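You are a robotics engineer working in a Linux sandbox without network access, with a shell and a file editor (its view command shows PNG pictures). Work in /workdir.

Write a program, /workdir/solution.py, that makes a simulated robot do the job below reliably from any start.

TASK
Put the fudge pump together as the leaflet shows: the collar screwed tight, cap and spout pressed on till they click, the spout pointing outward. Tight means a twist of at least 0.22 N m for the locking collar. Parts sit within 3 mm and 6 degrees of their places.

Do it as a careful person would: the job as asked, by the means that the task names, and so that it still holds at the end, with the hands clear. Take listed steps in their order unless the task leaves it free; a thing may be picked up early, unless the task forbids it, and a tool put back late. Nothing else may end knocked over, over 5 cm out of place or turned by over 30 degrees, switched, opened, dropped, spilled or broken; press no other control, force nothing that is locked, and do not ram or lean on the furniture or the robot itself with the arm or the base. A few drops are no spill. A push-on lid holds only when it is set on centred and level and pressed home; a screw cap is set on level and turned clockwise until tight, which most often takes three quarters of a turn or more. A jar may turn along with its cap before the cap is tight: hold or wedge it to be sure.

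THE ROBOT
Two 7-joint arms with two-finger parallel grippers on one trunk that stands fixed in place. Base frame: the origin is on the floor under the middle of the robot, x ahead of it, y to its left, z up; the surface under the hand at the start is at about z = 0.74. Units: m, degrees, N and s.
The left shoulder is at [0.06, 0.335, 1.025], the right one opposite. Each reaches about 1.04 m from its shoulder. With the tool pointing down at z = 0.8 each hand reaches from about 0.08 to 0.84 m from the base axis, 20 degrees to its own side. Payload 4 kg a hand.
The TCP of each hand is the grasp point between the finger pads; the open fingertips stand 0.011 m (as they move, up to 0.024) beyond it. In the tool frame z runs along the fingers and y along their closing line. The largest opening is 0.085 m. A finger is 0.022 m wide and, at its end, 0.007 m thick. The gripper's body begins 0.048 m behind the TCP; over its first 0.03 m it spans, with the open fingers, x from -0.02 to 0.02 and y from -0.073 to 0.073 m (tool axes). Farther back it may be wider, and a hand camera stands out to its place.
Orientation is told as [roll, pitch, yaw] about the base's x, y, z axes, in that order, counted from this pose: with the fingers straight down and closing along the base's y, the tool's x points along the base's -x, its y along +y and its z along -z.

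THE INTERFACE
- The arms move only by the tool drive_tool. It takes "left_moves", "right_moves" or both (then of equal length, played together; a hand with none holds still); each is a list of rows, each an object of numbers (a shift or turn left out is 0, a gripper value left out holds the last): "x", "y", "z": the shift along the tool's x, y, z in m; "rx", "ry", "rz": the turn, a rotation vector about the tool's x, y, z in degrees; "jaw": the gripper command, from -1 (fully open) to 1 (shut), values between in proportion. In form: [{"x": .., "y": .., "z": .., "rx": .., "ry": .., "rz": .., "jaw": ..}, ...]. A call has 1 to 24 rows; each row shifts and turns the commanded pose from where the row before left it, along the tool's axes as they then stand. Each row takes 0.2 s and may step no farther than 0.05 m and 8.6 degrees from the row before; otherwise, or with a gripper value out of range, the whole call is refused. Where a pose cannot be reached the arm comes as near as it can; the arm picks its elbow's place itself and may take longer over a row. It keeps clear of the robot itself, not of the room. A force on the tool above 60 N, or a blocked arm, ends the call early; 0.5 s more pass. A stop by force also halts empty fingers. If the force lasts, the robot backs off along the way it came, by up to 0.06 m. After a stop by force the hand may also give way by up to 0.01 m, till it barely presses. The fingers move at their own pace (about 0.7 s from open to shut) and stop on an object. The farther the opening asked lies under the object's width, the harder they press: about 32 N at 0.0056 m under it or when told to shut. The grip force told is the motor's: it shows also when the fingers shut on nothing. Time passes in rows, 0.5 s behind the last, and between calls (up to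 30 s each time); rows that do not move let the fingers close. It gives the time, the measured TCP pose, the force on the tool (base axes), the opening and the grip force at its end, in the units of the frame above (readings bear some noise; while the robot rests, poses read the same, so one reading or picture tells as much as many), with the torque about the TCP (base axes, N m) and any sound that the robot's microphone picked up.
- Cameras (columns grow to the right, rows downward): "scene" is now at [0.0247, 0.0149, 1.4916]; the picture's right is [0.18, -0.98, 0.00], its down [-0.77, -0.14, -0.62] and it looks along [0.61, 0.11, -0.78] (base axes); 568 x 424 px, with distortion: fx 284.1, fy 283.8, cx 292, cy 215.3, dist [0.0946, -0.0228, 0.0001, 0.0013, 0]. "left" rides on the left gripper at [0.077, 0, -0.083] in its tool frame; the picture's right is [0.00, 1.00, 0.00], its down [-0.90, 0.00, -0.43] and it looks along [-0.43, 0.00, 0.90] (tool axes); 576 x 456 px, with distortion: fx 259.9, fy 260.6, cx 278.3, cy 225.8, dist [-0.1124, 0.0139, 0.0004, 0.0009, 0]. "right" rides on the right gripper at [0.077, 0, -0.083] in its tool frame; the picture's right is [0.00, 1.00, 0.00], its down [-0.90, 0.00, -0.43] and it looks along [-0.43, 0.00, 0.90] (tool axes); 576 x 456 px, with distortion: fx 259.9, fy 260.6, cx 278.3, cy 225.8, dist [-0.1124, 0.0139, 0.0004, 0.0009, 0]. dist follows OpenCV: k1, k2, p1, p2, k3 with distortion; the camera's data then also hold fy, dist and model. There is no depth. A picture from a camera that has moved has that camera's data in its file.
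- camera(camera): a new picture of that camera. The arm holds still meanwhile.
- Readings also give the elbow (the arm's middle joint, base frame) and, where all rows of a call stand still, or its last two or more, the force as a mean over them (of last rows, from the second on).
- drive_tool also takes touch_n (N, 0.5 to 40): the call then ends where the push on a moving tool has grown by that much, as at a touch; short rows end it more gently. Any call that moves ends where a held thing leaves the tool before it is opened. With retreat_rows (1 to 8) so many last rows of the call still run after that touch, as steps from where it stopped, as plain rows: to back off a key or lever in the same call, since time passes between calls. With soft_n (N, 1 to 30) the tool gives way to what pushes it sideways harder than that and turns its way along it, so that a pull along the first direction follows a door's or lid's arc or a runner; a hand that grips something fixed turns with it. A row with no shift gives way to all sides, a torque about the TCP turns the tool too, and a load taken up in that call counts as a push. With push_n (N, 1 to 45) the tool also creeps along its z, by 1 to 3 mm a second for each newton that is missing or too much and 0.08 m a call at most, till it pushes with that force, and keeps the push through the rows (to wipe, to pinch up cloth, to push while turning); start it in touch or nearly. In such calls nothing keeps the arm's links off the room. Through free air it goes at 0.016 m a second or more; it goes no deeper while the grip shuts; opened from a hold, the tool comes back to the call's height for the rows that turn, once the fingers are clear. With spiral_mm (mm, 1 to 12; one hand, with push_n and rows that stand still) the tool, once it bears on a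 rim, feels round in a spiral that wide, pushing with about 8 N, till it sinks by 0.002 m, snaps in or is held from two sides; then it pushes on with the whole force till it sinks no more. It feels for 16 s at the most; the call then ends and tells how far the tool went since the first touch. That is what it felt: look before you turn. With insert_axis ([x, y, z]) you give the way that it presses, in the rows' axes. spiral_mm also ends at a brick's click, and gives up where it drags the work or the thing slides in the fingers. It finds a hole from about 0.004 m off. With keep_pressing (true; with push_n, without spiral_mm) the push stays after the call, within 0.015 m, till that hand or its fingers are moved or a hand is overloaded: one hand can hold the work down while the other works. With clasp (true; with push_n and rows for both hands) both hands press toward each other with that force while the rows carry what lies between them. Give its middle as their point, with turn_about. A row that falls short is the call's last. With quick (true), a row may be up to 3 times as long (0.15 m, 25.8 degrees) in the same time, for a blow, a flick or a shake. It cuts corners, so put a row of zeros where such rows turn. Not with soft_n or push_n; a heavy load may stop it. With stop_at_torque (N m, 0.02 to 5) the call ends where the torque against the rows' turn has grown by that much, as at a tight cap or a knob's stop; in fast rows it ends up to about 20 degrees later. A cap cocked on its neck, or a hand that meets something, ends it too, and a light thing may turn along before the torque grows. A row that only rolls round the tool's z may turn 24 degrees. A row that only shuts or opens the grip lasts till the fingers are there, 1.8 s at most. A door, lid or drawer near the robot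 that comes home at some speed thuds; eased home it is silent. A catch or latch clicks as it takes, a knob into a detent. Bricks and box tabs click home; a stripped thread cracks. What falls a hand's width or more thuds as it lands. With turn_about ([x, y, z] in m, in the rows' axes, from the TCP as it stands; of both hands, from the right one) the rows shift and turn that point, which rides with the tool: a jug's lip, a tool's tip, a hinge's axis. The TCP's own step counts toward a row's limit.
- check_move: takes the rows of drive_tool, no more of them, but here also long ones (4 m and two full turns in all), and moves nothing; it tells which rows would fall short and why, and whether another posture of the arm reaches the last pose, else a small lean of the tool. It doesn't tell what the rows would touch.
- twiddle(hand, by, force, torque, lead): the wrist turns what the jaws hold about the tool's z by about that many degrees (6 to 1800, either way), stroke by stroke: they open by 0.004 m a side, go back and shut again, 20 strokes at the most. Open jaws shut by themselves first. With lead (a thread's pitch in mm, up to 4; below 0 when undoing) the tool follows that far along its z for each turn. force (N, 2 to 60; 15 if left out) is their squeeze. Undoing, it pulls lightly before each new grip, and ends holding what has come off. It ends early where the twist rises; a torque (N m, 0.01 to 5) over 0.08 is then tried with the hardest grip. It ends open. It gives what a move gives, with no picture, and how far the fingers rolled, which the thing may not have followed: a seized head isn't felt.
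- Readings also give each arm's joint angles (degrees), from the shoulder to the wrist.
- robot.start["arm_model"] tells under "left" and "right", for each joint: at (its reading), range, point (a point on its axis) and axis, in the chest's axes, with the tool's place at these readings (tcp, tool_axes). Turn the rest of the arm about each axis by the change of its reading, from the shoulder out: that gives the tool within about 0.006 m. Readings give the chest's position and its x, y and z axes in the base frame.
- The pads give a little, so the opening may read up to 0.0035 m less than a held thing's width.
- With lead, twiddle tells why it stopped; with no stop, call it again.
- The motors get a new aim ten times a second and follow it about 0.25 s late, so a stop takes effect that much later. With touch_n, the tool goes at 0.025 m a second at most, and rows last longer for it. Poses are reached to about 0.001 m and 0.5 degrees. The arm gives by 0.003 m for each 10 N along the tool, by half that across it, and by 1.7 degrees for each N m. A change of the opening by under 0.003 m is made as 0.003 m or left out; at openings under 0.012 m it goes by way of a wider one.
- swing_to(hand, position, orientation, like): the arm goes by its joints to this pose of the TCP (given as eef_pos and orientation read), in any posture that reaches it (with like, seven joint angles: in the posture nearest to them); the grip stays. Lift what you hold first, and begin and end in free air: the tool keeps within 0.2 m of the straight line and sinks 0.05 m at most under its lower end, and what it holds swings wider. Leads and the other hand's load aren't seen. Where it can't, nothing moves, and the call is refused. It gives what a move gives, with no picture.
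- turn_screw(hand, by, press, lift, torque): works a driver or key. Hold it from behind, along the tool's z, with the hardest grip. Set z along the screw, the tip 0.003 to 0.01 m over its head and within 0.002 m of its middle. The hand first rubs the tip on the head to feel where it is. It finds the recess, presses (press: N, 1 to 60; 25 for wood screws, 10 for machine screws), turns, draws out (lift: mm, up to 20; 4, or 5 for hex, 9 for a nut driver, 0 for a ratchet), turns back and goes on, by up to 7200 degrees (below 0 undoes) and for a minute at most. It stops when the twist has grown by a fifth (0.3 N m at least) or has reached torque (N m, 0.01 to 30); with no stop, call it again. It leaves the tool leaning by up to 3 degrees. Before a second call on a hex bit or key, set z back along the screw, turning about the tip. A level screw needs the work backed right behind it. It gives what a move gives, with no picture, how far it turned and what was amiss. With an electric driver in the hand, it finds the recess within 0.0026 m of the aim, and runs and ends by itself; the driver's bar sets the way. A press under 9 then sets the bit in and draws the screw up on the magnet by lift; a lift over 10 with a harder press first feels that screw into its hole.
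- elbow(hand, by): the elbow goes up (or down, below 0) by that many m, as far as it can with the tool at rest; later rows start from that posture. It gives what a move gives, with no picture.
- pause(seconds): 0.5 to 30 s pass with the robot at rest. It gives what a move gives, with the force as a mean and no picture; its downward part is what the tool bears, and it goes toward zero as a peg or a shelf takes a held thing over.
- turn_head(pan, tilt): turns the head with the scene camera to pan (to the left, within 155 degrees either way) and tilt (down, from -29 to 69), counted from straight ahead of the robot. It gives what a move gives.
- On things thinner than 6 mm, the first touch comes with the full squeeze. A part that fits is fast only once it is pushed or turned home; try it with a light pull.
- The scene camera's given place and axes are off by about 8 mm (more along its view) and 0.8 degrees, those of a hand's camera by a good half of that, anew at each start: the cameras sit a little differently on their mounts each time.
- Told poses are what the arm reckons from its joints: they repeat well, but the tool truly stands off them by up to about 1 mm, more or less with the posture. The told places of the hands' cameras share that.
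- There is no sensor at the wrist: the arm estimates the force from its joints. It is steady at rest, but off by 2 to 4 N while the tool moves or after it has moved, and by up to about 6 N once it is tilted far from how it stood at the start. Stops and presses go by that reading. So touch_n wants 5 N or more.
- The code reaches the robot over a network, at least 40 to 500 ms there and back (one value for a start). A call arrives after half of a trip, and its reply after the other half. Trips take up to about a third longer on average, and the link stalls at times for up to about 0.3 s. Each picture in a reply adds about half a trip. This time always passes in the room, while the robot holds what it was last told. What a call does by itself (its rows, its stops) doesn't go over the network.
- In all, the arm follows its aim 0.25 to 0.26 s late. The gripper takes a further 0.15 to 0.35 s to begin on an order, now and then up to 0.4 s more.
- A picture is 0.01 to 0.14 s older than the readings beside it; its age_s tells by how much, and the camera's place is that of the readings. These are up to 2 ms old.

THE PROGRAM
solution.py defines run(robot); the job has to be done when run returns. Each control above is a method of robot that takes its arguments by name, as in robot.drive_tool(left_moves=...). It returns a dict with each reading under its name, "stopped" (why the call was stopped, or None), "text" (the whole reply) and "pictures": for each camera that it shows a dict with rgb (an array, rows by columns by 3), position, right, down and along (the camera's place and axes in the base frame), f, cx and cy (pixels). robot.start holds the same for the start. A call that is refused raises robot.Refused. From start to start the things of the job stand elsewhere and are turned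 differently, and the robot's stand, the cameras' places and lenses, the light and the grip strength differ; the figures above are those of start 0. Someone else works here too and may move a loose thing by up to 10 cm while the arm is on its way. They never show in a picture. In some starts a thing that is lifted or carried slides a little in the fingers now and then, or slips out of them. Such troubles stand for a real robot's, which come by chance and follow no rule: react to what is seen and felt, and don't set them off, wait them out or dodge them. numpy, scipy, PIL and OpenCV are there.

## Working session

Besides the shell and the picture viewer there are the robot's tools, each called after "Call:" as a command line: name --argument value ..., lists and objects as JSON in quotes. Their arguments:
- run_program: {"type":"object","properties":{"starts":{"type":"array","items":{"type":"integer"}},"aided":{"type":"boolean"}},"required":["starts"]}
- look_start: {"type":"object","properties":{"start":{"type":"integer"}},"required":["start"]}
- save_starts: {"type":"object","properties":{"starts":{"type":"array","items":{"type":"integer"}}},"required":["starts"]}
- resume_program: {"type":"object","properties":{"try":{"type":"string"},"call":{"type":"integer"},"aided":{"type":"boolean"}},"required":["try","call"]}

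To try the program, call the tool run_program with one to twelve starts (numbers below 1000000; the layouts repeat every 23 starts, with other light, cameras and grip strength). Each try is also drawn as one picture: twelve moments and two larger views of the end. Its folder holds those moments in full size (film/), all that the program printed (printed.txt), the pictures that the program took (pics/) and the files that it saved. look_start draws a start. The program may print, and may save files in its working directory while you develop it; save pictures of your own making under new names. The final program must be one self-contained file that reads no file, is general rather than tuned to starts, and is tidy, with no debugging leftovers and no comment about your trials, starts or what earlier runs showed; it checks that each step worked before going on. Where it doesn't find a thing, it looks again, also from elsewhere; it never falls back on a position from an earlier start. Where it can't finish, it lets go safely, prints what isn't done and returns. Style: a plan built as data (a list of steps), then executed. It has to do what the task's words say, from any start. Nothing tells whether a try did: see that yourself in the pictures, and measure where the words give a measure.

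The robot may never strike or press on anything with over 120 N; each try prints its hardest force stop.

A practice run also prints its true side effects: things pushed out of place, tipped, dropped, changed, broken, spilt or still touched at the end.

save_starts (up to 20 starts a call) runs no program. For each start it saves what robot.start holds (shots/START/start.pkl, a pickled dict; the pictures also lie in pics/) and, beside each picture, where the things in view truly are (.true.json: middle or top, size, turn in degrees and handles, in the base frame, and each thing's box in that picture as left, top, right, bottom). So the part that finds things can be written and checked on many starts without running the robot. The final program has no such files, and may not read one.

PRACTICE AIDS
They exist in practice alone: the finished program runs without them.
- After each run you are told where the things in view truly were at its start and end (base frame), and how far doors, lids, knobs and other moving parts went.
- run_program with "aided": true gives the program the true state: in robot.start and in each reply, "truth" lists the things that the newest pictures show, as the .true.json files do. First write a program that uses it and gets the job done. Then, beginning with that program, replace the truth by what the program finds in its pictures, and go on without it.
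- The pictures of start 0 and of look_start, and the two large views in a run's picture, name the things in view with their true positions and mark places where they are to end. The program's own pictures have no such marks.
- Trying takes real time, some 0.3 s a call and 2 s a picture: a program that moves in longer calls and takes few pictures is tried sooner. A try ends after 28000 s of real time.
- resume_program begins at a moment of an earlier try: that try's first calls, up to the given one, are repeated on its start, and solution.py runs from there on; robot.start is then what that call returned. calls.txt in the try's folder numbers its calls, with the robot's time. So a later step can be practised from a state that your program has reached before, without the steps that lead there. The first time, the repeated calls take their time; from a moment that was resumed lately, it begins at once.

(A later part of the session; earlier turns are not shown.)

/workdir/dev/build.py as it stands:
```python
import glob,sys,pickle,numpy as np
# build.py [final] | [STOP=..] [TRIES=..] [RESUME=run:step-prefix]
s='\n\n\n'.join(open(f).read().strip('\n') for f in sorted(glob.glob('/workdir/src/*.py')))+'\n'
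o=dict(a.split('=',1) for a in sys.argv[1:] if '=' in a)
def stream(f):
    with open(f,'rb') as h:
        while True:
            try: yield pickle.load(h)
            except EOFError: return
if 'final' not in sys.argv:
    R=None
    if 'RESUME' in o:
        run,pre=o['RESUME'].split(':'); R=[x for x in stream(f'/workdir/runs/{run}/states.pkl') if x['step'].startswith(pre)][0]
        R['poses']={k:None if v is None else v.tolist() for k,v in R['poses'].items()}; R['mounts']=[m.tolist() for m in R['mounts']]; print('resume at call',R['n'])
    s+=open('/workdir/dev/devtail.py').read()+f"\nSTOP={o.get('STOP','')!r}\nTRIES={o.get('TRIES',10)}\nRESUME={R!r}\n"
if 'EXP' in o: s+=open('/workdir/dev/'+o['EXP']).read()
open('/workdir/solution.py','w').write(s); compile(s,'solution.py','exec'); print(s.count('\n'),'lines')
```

View /workdir/pics/v.png

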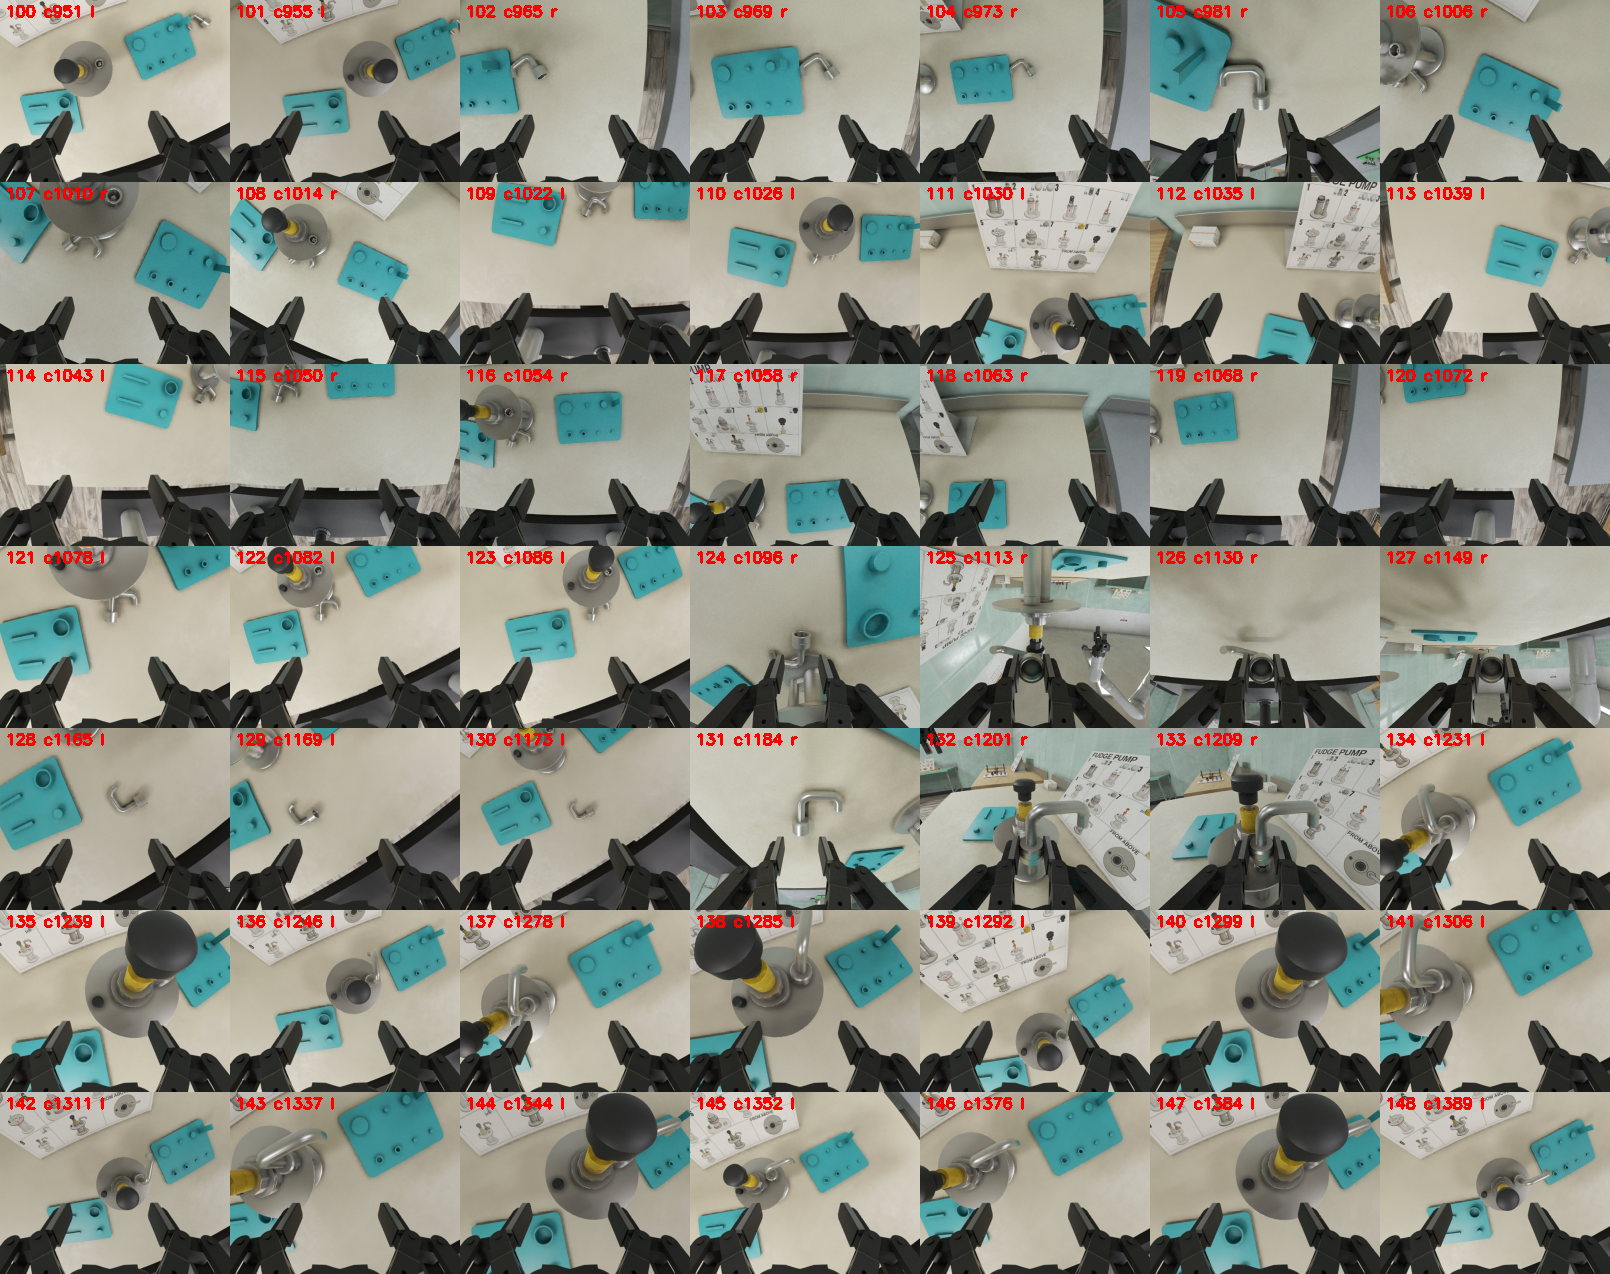

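```bash
cd /workdir && python dev/build.py final && python dev/lint.py && cp solution.py dev/final_042.py
```

```text
1873 lines
unused def run
undefined set()
long []
```

Call:
run_program --starts '[5012,5013,5014,5015,5016,5017,5018,5019,5020,5021,5022,5026]'

```text
start 5012: the program ran to its end; ended at 1902 s after 1119 calls; force stops 0; side effects: none; picture: runs/042_start5012/film.png
truly, at the start (base frame, m): large valve ball middle [0.635, -0.094, 0.757], turned 155.0 degrees; pump spring middle [0.408, 0.293, 0.765], turned 51.0 degrees; pump plunger middle [0.55, 0.133, 0.799], turned 115.0 degrees; pump cover middle [0.725, 0.546, 0.761], turned -140.0 degrees; portion ring middle [0.755, -0.154, 0.747], turned -36.0 degrees; portion ring middle [0.62, 0.05, 0.755], turned 1.0 degrees; small valve ball middle [0.633, 0.09, 0.747], turned 100.0 degrees; locking collar middle [0.48, -0.234, 0.757], turned -156.0 degrees; plunger cap middle [0.848, -0.066, 0.757], turned -99.0 degrees; pump spout middle [0.734, -0.042, 0.755], turned 79.0 degrees; pump body middle [0.65, 0.188, 0.798], turned -90.0 degrees; small drying board middle [0.628, -0.05, 0.772], turned -90.0 degrees; large drying board middle [0.677, 0.439, 0.751], turned -87.0 degrees
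truly, at the end (base frame, m): pump cover middle [0.653, 0.195, 0.849], turned -91.0 degrees; portion ring middle [0.653, 0.202, 0.899], turned -86.0 degrees; locking collar middle [0.653, 0.201, 0.861], turned -134.0 degrees; plunger cap middle [0.653, 0.201, 0.932], turned -110.0 degrees; pump spout middle [0.652, 0.131, 0.879], turned -90.0 degrees; large drying board middle [0.677, 0.439, 0.751], turned -87.0 degrees
The pump is put together.

start 5013: the program ran to its end; ended at 1693 s after 1156 calls; force stops 0; side effects: none; picture: runs/042_start5013/film.png
truly, at the start (base frame, m): large valve ball middle [0.585, 0.094, 0.749], turned 9.0 degrees; pump spring middle [0.464, -0.006, 0.765], turned -109.0 degrees; pump plunger middle [0.493, 0.103, 0.799], turned -162.0 degrees; pump cover middle [0.644, 0.353, 0.761], turned -106.0 degrees; portion ring middle [0.493, -0.146, 0.747], turned 172.0 degrees; portion ring middle [0.68, -0.191, 0.755], turned -109.0 degrees; small valve ball middle [0.58, -0.392, 0.747], turned -87.0 degrees; locking collar middle [0.697, -0.357, 0.762], turned 139.0 degrees; plunger cap middle [0.504, -0.07, 0.757], turned -116.0 degrees; pump spout middle [0.779, -0.034, 0.751], turned -121.0 degrees; small drying board middle [0.685, -0.226, 0.772], turned -92.0 degrees; large drying board middle [0.697, 0.252, 0.751], turned -84.0 degrees; pump body middle [0.65, -0.012, 0.798], turned -90.0 degrees
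truly, at the end (base frame, m): pump plunger middle [0.653, 0.002, 0.871], turned 126.0 degrees; pump cover middle [0.654, -0.004, 0.849], turned -92.0 degrees; portion ring middle [0.654, 0.002, 0.899], turned -165.0 degrees; portion ring middle [0.654, 0.002, 0.885], turned 171.0 degrees; small valve ball middle [0.653, -0.044, 0.841], turned -168.0 degrees; locking collar middle [0.654, 0.002, 0.861], turned 110.0 degrees; plunger cap middle [0.653, 0.002, 0.932], turned 169.0 degrees; pump spout middle [0.653, -0.068, 0.879], turned -92.0 degrees
put the spring in: the spring is not where it was
The pump is put together.

start 5014: the program ran to its end; ended at 1651 s after 1118 calls; force stops 0; side effects: none; picture: runs/042_start5014/film.png
truly, at the start (base frame, m): large valve ball middle [0.769, -0.34, 0.749], turned -157.0 degrees; pump spring middle [0.778, 0.07, 0.765], turned -88.0 degrees; pump plunger middle [0.555, 0.042, 0.799], turned 102.0 degrees; pump cover middle [0.551, 0.448, 0.76], turned 18.0 degrees; portion ring middle [0.509, -0.173, 0.747], turned 51.0 degrees; portion ring middle [0.579, -0.16, 0.755], turned 176.0 degrees; small valve ball middle [0.756, -0.17, 0.747], turned -149.0 degrees; locking collar middle [0.771, -0.016, 0.757], turned -35.0 degrees; plunger cap middle [0.63, -0.08, 0.764], turned -57.0 degrees; pump spout middle [0.761, -0.219, 0.751], turned 149.0 degrees; small drying board middle [0.65, -0.145, 0.772], turned -90.0 degrees; pump body middle [0.65, 0.088, 0.798], turned -90.0 degrees
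truly, at the end (base frame, m): pump cover middle [0.658, 0.092, 0.849], turned -92.0 degrees; locking collar middle [0.658, 0.098, 0.861], turned -62.0 degrees; plunger cap middle [0.658, 0.098, 0.932], turned -3.0 degrees; pump spout middle [0.655, 0.028, 0.879], turned -93.0 degrees; large drying board middle [0.599, 0.349, 0.751], turned -107.0 degrees
The pump is put together.

start 5015: the program ran to its end; ended at 2126 s after 1207 calls; force stops 0; side effects: none; picture: runs/042_start5015/film.png
truly, at the start (base frame, m): large valve ball middle [0.598, -0.004, 0.749], turned -172.0 degrees; pump spring middle [0.779, -0.032, 0.765], turned -163.0 degrees; pump plunger middle [0.535, 0.259, 0.799], turned 71.0 degrees; pump cover middle [0.651, 0.436, 0.765], turned 161.0 degrees; portion ring middle [0.79, 0.049, 0.747], turned 40.0 degrees; portion ring middle [0.532, 0.154, 0.747], turned -98.0 degrees; small valve ball middle [0.503, -0.018, 0.747], turned -33.0 degrees; locking collar middle [0.781, -0.238, 0.757], turned -122.0 degrees; plunger cap middle [0.626, -0.175, 0.764], turned 12.0 degrees; pump spout middle [0.52, -0.084, 0.751], turned -13.0 degrees; pump body middle [0.65, 0.088, 0.798], turned -90.0 degrees; small drying board middle [0.65, -0.145, 0.772], turned -90.0 degrees
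truly, at the end (base frame, m): pump cover middle [0.654, 0.092, 0.849], turned -91.0 degrees; portion ring middle [0.653, 0.099, 0.899], turned 29.0 degrees; portion ring middle [0.653, 0.099, 0.885], turned -125.0 degrees; locking collar middle [0.653, 0.099, 0.861], turned 48.0 degrees; plunger cap middle [0.652, 0.098, 0.932], turned -82.0 degrees; pump spout middle [0.652, 0.029, 0.879], turned -90.0 degrees; large drying board middle [0.675, 0.365, 0.751], turned -87.0 degrees
put the spring in: the spring is not where it was
screw the collar on tight: the arm was stopped on its way: stopped (right hand): the held thing left the tool; the commanded pose is now the measured one
put the first ring on: the arm was stopped on its way: stopped (left hand): the held thing left the tool; the commanded pose is now the measured one
press the spout on, pointing outward: the spout has slipped out of the fingers
The pump is put together.

start 5016: the program ran to its end; ended at 1611 s after 1102 calls; force stops 0; side effects: none; picture: runs/042_start5016/film.png
truly, at the start (base frame, m): large valve ball middle [0.704, -0.198, 0.757], turned 36.0 degrees; pump spring middle [0.485, 0.072, 0.765], turned -61.0 degrees; pump plunger middle [0.758, 0.138, 0.799], turned 176.0 degrees; pump cover middle [0.626, 0.395, 0.764], turned -116.0 degrees; portion ring middle [0.788, 0.01, 0.747], turned 33.0 degrees; portion ring middle [0.706, -0.249, 0.755], turned 35.0 degrees; small valve ball middle [0.659, 0.124, 0.747], turned -76.0 degrees; locking collar middle [0.525, -0.113, 0.757], turned 176.0 degrees; plunger cap middle [0.488, -0.185, 0.757], turned -177.0 degrees; pump spout middle [0.664, -0.115, 0.761], turned 106.0 degrees; pump body middle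 [0.65, 0.038, 0.798], turned -90.0 degrees; small drying board middle [0.678, -0.187, 0.772], turned -81.0 degrees; large drying board middle [0.681, 0.331, 0.751], turned -74.0 degrees
truly, at the end (base frame, m): pump cover middle [0.653, 0.042, 0.849], turned -91.0 degrees; portion ring middle [0.653, 0.048, 0.899], turned 19.0 degrees; portion ring middle [0.653, 0.048, 0.885], turned -53.0 degrees; locking collar middle [0.653, 0.049, 0.861], turned 84.0 degrees; plunger cap middle [0.653, 0.048, 0.932], turned -137.0 degrees; pump spout middle [0.652, -0.021, 0.879], turned -91.0 degrees; large drying board middle [0.681, 0.331, 0.751], turned -74.0 degrees
put the spring in: the spring is not where it was
The pump is put together.

start 5017: the program ran to its end; ended at 1724 s after 1106 calls; force stops 0; side effects: none; picture: runs/042_start5017/film.png
truly, at the start (base frame, m): large valve ball middle [0.645, -0.209, 0.757], turned -80.0 degrees; pump spring middle [0.444, 0.216, 0.765], turned 106.0 degrees; pump plunger middle [0.485, 0.069, 0.799], turned 144.0 degrees; pump cover middle [0.764, 0.302, 0.761], turned 94.0 degrees; portion ring middle [0.614, -0.387, 0.747], turned 85.0 degrees; portion ring middle [0.499, -0.289, 0.747], turned 75.0 degrees; small valve ball middle [0.763, -0.151, 0.747], turned 2.0 degrees; locking collar middle [0.402, -0.076, 0.757], turned -73.0 degrees; plunger cap middle [0.749, 0.048, 0.757], turned 23.0 degrees; pump spout middle [0.51, -0.082, 0.751], turned -150.0 degrees; pump body middle [0.65, -0.012, 0.798], turned -90.0 degrees; small drying board middle [0.65, -0.245, 0.772], turned -90.0 degrees; large drying board middle [0.701, 0.233, 0.751], turned -83.0 degrees
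truly, at the end (base frame, m): pump cover middle [0.653, -0.006, 0.849], turned -90.0 degrees; portion ring middle [0.654, 0.0, 0.885], turned 0.0 degrees; portion ring middle [0.654, -0.001, 0.899], turned 88.0 degrees; locking collar middle [0.654, 0.0, 0.861], turned -27.0 degrees; plunger cap middle [0.654, 0.0, 0.932], turned 6.0 degrees; pump spout middle [0.654, -0.07, 0.879], turned -90.0 degrees
The pump is put together.

start 5018: the program ran to its end; ended at 1932 s after 1169 calls; force stops 0; side effects: none; picture: runs/042_start5018/film.png
truly, at the start (base frame, m): large valve ball middle [0.476, -0.07, 0.749], turned -161.0 degrees; pump spring middle [0.537, 0.135, 0.756], turned 164.0 degrees; pump plunger middle [0.47, 0.259, 0.807], turned -121.0 degrees; pump cover middle [0.572, 0.446, 0.758], turned 115.0 degrees; portion ring middle [0.519, 0.046, 0.747], turned 64.0 degrees; portion ring middle [0.447, 0.018, 0.747], turned 86.0 degrees; small valve ball middle [0.709, -0.239, 0.755], turned 106.0 degrees; locking collar middle [0.797, -0.181, 0.757], turned 16.0 degrees; plunger cap middle [0.754, -0.033, 0.757], turned 30.0 degrees; pump spout middle [0.755, -0.31, 0.756], turned -160.0 degrees; large drying board middle [0.565, 0.303, 0.751], turned -105.0 degrees; pump body middle [0.65, 0.038, 0.798], turned -90.0 degrees; small drying board middle [0.65, -0.195, 0.772], turned -90.0 degrees
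truly, at the end (base frame, m): pump cover middle [0.654, 0.044, 0.849], turned -90.0 degrees; portion ring middle [0.654, 0.051, 0.885], turned 23.0 degrees; portion ring middle [0.654, 0.051, 0.899], turned 120.0 degrees; small valve ball middle [0.654, 0.004, 0.841], turned 44.0 degrees; locking collar middle [0.654, 0.05, 0.861], turned 93.0 degrees; plunger cap middle [0.653, 0.051, 0.932], turned 55.0 degrees; pump spout middle [0.654, -0.02, 0.879], turned -90.0 degrees; large drying board middle [0.565, 0.303, 0.751], turned -105.0 degrees
press the cap on: the cap is not where it was
The pump is put together.

start 5019: the program ran to its end; ended at 1595 s after 1077 calls; force stops 0; side effects: none; picture: runs/042_start5019/film.png
truly, at the start (base frame, m): large valve ball middle [0.713, -0.294, 0.749], turned 3.0 degrees; pump spring middle [0.55, 0.364, 0.765], turned -72.0 degrees; pump plunger middle [0.61, 0.309, 0.807], turned -160.0 degrees; pump cover middle [0.727, 0.421, 0.763], turned 167.0 degrees; portion ring middle [0.865, -0.189, 0.747], turned 141.0 degrees; portion ring middle [0.768, -0.184, 0.747], turned -147.0 degrees; small valve ball middle [0.678, -0.269, 0.747], turned -32.0 degrees; locking collar middle [0.783, 0.021, 0.757], turned -10.0 degrees; plunger cap middle [0.559, -0.301, 0.757], turned 58.0 degrees; pump spout middle [0.506, -0.214, 0.751], turned -175.0 degrees; pump body middle [0.65, 0.088, 0.798], turned -90.0 degrees; small drying board middle [0.65, -0.145, 0.772], turned -90.0 degrees
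truly, at the end (base frame, m): pump cover middle [0.653, 0.092, 0.849], turned -91.0 degrees; locking collar middle [0.653, 0.099, 0.861], turned -18.0 degrees; plunger cap middle [0.653, 0.098, 0.932], turned 156.0 degrees; pump spout middle [0.653, 0.029, 0.879], turned -90.0 degrees
The pump is put together.

start 5020: the program ran to its end; ended at 1825 s after 1228 calls; force stops 0; side effects: none; picture: runs/042_start5020/film.png
truly, at the start (base frame, m): large valve ball middle [0.652, -0.291, 0.757], turned 115.0 degrees; pump spring middle [0.828, 0.132, 0.765], turned 79.0 degrees; pump plunger middle [0.604, 0.014, 0.799], turned 25.0 degrees; pump cover middle [0.607, 0.347, 0.758], turned 104.0 degrees; portion ring middle [0.612, -0.132, 0.752], turned -112.0 degrees; portion ring middle [0.559, -0.105, 0.747], turned -167.0 degrees; small valve ball middle [0.657, -0.244, 0.755], turned 23.0 degrees; locking collar middle [0.85, -0.195, 0.757], turned 5.0 degrees; plunger cap middle [0.608, -0.343, 0.757], turned -88.0 degrees; pump spout middle [0.705, -0.262, 0.759], turned -55.0 degrees; pump body middle [0.7, 0.038, 0.798], turned -90.0 degrees; small drying board middle [0.7, -0.195, 0.772], turned -90.0 degrees
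truly, at the end (base frame, m): pump cover middle [0.701, 0.043, 0.849], turned -91.0 degrees; portion ring middle [0.701, 0.049, 0.899], turned -92.0 degrees; portion ring middle [0.701, 0.05, 0.885], turned -60.0 degrees; locking collar middle [0.701, 0.05, 0.861], turned 29.0 degrees; plunger cap middle [0.701, 0.049, 0.932], turned -137.0 degrees; pump spout middle [0.7, -0.02, 0.879], turned -91.0 degrees
put the first ring on: the fingers did not shut on the first ring as they should
put the second ring on: the arm was stopped on its way: stopped (left hand): the held thing left the tool; the commanded pose is now the measured one
The pump is put together.

start 5021: the program ran to its end; ended at 1946 s after 1231 calls; force stops 0; side effects: none; picture: runs/042_start5021/film.png
truly, at the start (base frame, m): large valve ball middle [0.577, 0.116, 0.749], turned -134.0 degrees; pump spring middle [0.595, 0.05, 0.765], turned -42.0 degrees; pump plunger middle [0.569, 0.29, 0.799], turned -130.0 degrees; pump cover middle [0.784, 0.396, 0.762], turned -89.0 degrees; portion ring middle [0.548, -0.111, 0.747], turned -110.0 degrees; portion ring middle [0.572, -0.062, 0.747], turned -19.0 degrees; small valve ball middle [0.742, -0.167, 0.755], turned -116.0 degrees; locking collar middle [0.802, -0.028, 0.761], turned -150.0 degrees; plunger cap middle [0.586, -0.244, 0.757], turned -52.0 degrees; pump spout middle [0.783, -0.28, 0.755], turned -83.0 degrees; pump body middle [0.7, 0.088, 0.798], turned -90.0 degrees; large drying board middle [0.733, 0.32, 0.751], turned -84.0 degrees; small drying board middle [0.722, -0.153, 0.772], turned -92.0 degrees
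truly, at the end (base frame, m): pump cover middle [0.703, 0.097, 0.849], turned -93.0 degrees; portion ring middle [0.703, 0.103, 0.899], turned -78.0 degrees; portion ring middle [0.703, 0.103, 0.885], turned -7.0 degrees; locking collar middle [0.703, 0.103, 0.861], turned 136.0 degrees; plunger cap middle [0.702, 0.102, 0.932], turned 36.0 degrees; pump spout middle [0.7, 0.033, 0.879], turned -92.0 degrees
put the cover on: the arm was stopped on its way: stopped (left hand): the held thing left the tool; the commanded pose is now the measured one
press the spout on, pointing outward: the arm was stopped on its way: stopped (right hand): the held thing left the tool; the commanded pose is now the measured one
The pump is put together.

start 5022: the program ran to its end; ended at 1869 s after 1121 calls; force stops 0; side effects: none; picture: runs/042_start5022/film.png
truly, at the start (base frame, m): large valve ball middle [0.555, 0.078, 0.749], turned -144.0 degrees; pump spring middle [0.501, 0.028, 0.765], turned -72.0 degrees; pump plunger middle [0.415, 0.228, 0.752], turned -105.0 degrees; pump cover middle [0.614, 0.289, 0.765], turned 72.0 degrees; portion ring middle [0.497, -0.06, 0.747], turned 144.0 degrees; portion ring middle [0.549, -0.041, 0.747], turned 162.0 degrees; small valve ball middle [0.598, 0.077, 0.747], turned 149.0 degrees; locking collar middle [0.767, -0.065, 0.757], turned 121.0 degrees; plunger cap middle [0.539, -0.429, 0.757], turned 178.0 degrees; pump spout middle [0.75, -0.332, 0.754], turned -75.0 degrees; small drying board middle [0.65, -0.245, 0.772], turned -90.0 degrees; pump body middle [0.65, -0.012, 0.798], turned -90.0 degrees; large drying board middle [0.602, 0.26, 0.751], turned -111.0 degrees
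truly, at the end (base frame, m): pump plunger middle [0.654, 0.001, 0.871], turned -140.0 degrees; pump cover middle [0.654, -0.005, 0.849], turned -94.0 degrees; portion ring middle [0.654, 0.001, 0.899], turned 139.0 degrees; portion ring middle [0.653, 0.001, 0.885], turned 146.0 degrees; small valve ball middle [0.652, -0.044, 0.841], turned 42.0 degrees; locking collar middle [0.655, 0.002, 0.861], turned 78.0 degrees; plunger cap middle [0.654, 0.001, 0.932], turned 132.0 degrees; pump spout middle [0.651, -0.068, 0.879], turned -93.0 degrees; large drying board middle [0.602, 0.26, 0.751], turned -111.0 degrees
The pump is put together.

start 5026: the program ran to its end; ended at 1951 s after 1207 calls; force stops 1, the hardest at 60 N; side effects: none; picture: runs/042_start5026/film.png
truly, at the start (base frame, m): large valve ball middle [0.495, 0.003, 0.749], turned -13.0 degrees; pump spring middle [0.753, -0.073, 0.765], turned 79.0 degrees; pump plunger middle [0.768, 0.179, 0.752], turned -85.0 degrees; pump cover middle [0.65, 0.309, 0.762], turned -72.0 degrees; portion ring middle [0.466, -0.199, 0.747], turned 127.0 degrees; portion ring middle [0.497, -0.277, 0.747], turned -68.0 degrees; small valve ball middle [0.587, -0.405, 0.747], turned -132.0 degrees; locking collar middle [0.52, -0.068, 0.757], turned 60.0 degrees; plunger cap middle [0.645, -0.407, 0.757], turned -97.0 degrees; pump spout middle [0.674, -0.274, 0.762], turned -26.0 degrees; small drying board middle [0.65, -0.245, 0.772], turned -90.0 degrees; large drying board middle [0.59, 0.228, 0.751], turned -90.0 degrees; pump body middle [0.65, -0.012, 0.798], turned -90.0 degrees
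truly, at the end (base frame, m): pump plunger middle [0.651, 0.0, 0.871], turned 36.0 degrees; pump cover middle [0.652, -0.006, 0.849], turned -90.0 degrees; portion ring middle [0.652, 0.0, 0.885], turned 171.0 degrees; portion ring middle [0.652, 0.0, 0.899], turned -146.0 degrees; small valve ball middle [0.652, -0.046, 0.841], turned 147.0 degrees; locking collar middle [0.652, 0.0, 0.861], turned -20.0 degrees; plunger cap middle [0.651, 0.0, 0.932], turned -38.0 degrees; pump spout middle [0.651, -0.07, 0.879], turned -90.0 degrees; large drying board middle [0.59, 0.228, 0.751], turned -90.0 degrees
put the second ring on: the arm was stopped on its way: stopped (left hand): the held thing left the tool; the commanded pose is now the measured one
The pump is put together.
```

```bash
cd /workdir && cat > /tmp/m.py <<'EOF'
import glob,cv2,json,numpy as np,sys
ims=[]
for d in sorted(glob.glob(f'/workdir/runs/{sys.argv[1]}_*')):
    fs=sorted([p for p in glob.glob(d+'/pics/*.png') if not p.split('/')[-1].startswith('000')],key=lambda p:int(p.split('/')[-1].split('_')[0]))
    best=None
    for f in fs[-3:]:
        im=cv2.imread(f); b,g,r=im.astype(float).transpose(2,0,1); y=(b<.5*g)&(r>.9*g)&(r>70)
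        if best is None or y.sum()>best[0]: best=(y.sum(),im,np.median(np.argwhere(y),0) if y.any() else (228,288))
    _,im,(cy,cx)=best
    x0=int(np.clip(cx-170,0,576-340)); y0=int(np.clip(cy-150,0,456-300)); im=im[y0:y0+300,x0:x0+340].copy()
    cv2.putText(im,d[-4:],(5,20),0,0.7,(0,0,255),2); ims.append(im)
cv2.imwrite('/workdir/pics/v.png',np.vstack([np.hstack(ims[i:i+4]) for i in range(0,12,4)]))
EOF
python /tmp/m.py 042; cat runs/042_start5026/printed.txt; grep -v "s pause$\|s camera$\|s swing_to$\|s drive_tool$" runs/042_start5026/calls.txt | head
```

```text
put the second ring on: the arm was stopped on its way: stopped (left hand): the held thing left the tool; the commanded pose is now the measured one
The pump is put together.
```

View /workdir/pics/v.png

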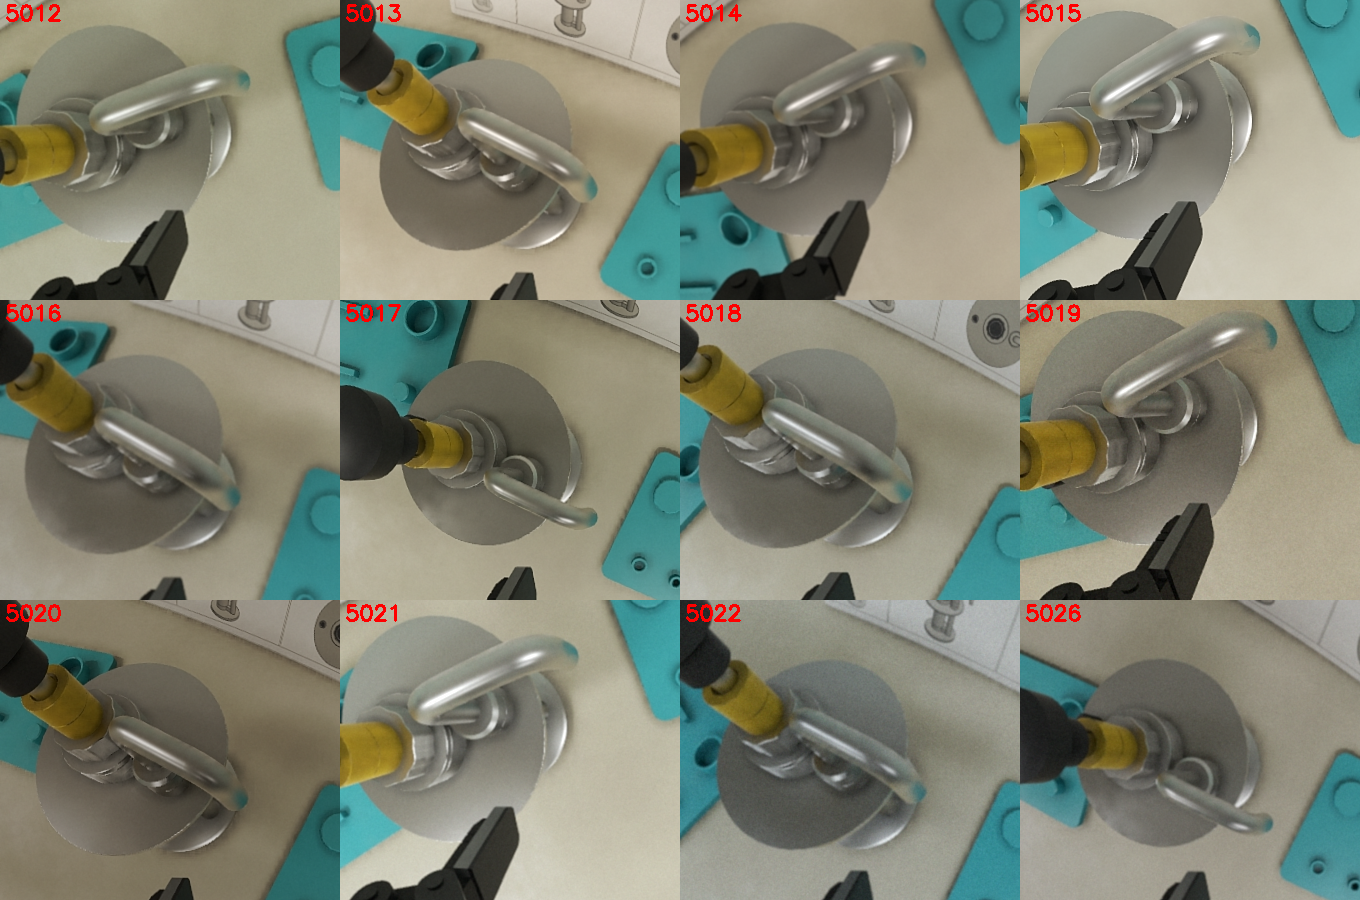

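```bash
cd /workdir && cmp solution.py dev/final_042.py && sed -n 1,28p solution.py && grep -n "def sight_seat" -A28 solution.py && grep -n "def put" -A27 solution.py && grep -n "open(\|pickle\|truth\|sleep\|print(" solution.py
```

```text
"""Puts the fudge pump together as its leaflet shows.

The hand cameras find each part by matching the outline of a model against the edges in their pictures. The steps
are listed in PLAN, at the end of this file; each is checked by sight, feel or sound, and tried again if need be.
Poses are 4 x 4 matrices in the base frame. Lengths are in metres unless said otherwise, angles in degrees.
"""
from dataclasses import dataclass
from functools import cached_property
from itertools import product

import cv2
import numpy as np
from scipy.spatial.transform import Rotation

X, Y, Z = np.eye(3)
MM = 0.001
TABLE = 0.740
BOARD = 8 * MM
OPEN = 85 * MM


# ---------------------------------------------------------------- geometry

def turn(axis, angle):
    """Rotation matrices about unit axes, by angles in degrees."""
    vector = np.asarray(axis, float) * np.asarray(angle, float)[..., None]
    return Rotation.from_rotvec(vector.reshape(-1, 3), degrees=True).as_matrix().reshape(vector.shape + (3,))

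1568:    def sight_seat(self, part):
1569-        """Looks for a part on its seat; gives its height over home and its yaw, or None if it is not there."""
1570-        seat, before = part.seat, part.pose
1571-        yaw = 0 if before is None else heading(before[:3, 0]) - heading(self.pump.pose[:3, 0])
1572-        part.pose = self.on_seat(part, seat.home, yaw)
1573-        point = carry(part.pose, part.handles[0].middle[None])[0]
1574-        self.look_round(point, [part, self.pump], 1 if seat.drops else 3, seat.drops)
1575-        stood = self.pump.pose
1576-        self.sight_pump(self.views, part if part.key else None)
1577-        home, views = self.on_seat(part, seat.home), [view.exclude([]) for view in self.views]
1578-        shape = part.shape if seat.drops else part.shape.plus(self.pump.shape, inverse(seat.local(seat.home)), False)
1579-        starts = (home @ seat.perches()[:, None] @ spin(np.arange(0, 1 if part.round else 360, 6))).reshape(-1, 4, 4)
1580-        starts = starts[np.argsort(-likeness(shape, starts, views, 2))[:4 + 8 * seat.tips]]
1581-        aside, tipping = (2, 2.5) if seat.tips else (0.7, 0)
1582-        sigmas = (aside, aside, 0 if seat.drops else 1.5, tipping, tipping, 0 if part.round else 3)
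1583-        fits, scores = climbed(shape, starts, views, sigmas, np.repeat([2, 1.4, 1], 3), np.zeros(3))
1584-        part.pose = fits[np.argmax(scores - 6 * np.abs((fits - home)[:, 2, 3]))]
1585-        rise = part.proud(home)
1586-        if rise > 10 * MM:
1587-            self.pump.pose = stood
1588-        if scores.max() < seat.sure or rise < -5 * MM or rise > 10 * MM and not seat.tips:
1589-            part.pose, self.pump.pose = before, stood
1590-            return None
1591-        return rise, wrapped(heading(part.pose[:3, 0]) - heading(home[:3, 0]))
1592-
1593-    def take(self, part):
1594-        """Grasps a part that is not on its seat yet, if need be by way of a free place on the table."""
1595-        seat, arm = part.seat, self.holder(part)
1596-        if arm and arm.misses < MISSES:
1663:    def put(self, part):
1664-        """Lowers a held part onto its seat and leaves it there."""
1665-        arm, seat = self.holder(part), part.seat
1666-        if not arm:
1667-            return
1668-        arm.misses += 1
1669-        seated = self.on_seat(part, seat.end, self.line_up(arm))
1670-        end, idle, arm.sounds = seated @ inverse(arm.held), arm.upthrust(), ""
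1671-        if seat.tips:
1672-            arm.stir(self.on_seat(part, seat.mouths[-1] + 1) @ shift(0.5 * MM * X) @ inverse(arm.held), 7 * MM)
1673-        arm.glide(end if seat.drops else raised(end, -5 * MM), 0.003, touch_n=TOUCH)
1674-        if arm.above(end) > 3 * MM and not seat.tips and not arm.heard_click():
1675-            arm.feel()
1676-        if seat.click and arm.above(end) < seat.snag:
1677-            arm.press(seat.click)
1678-        short, part.clicked = arm.above(end), arm.heard_click()
1679-        if seat.tips:
1680-            arm.ease(idle)
1681-            self.sight_load(arm, arm.look())
1682-            short = part.proud(seated)
1683-        if not part.clicked and (short > seat.snag or seat.click):
1684-            arm.ease(idle)
1685-            raise Setback(f"the {part.name} stopped {short / MM:.1f} mm short of its seat")
1686-        arm.release(idle)
1687-
1688-    def wind(self, arm, axis, idle):
1689-        """Turns the gripped collar on by a stroke; tells whether it is tight.
1690-
1863:            print(f"{what}: {setback}")
1872:        print("The hands could not be taken away.")
1873:    print("Not done: " + "; ".join(step[0] for step in steps) if steps else "The pump is put together.")
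```

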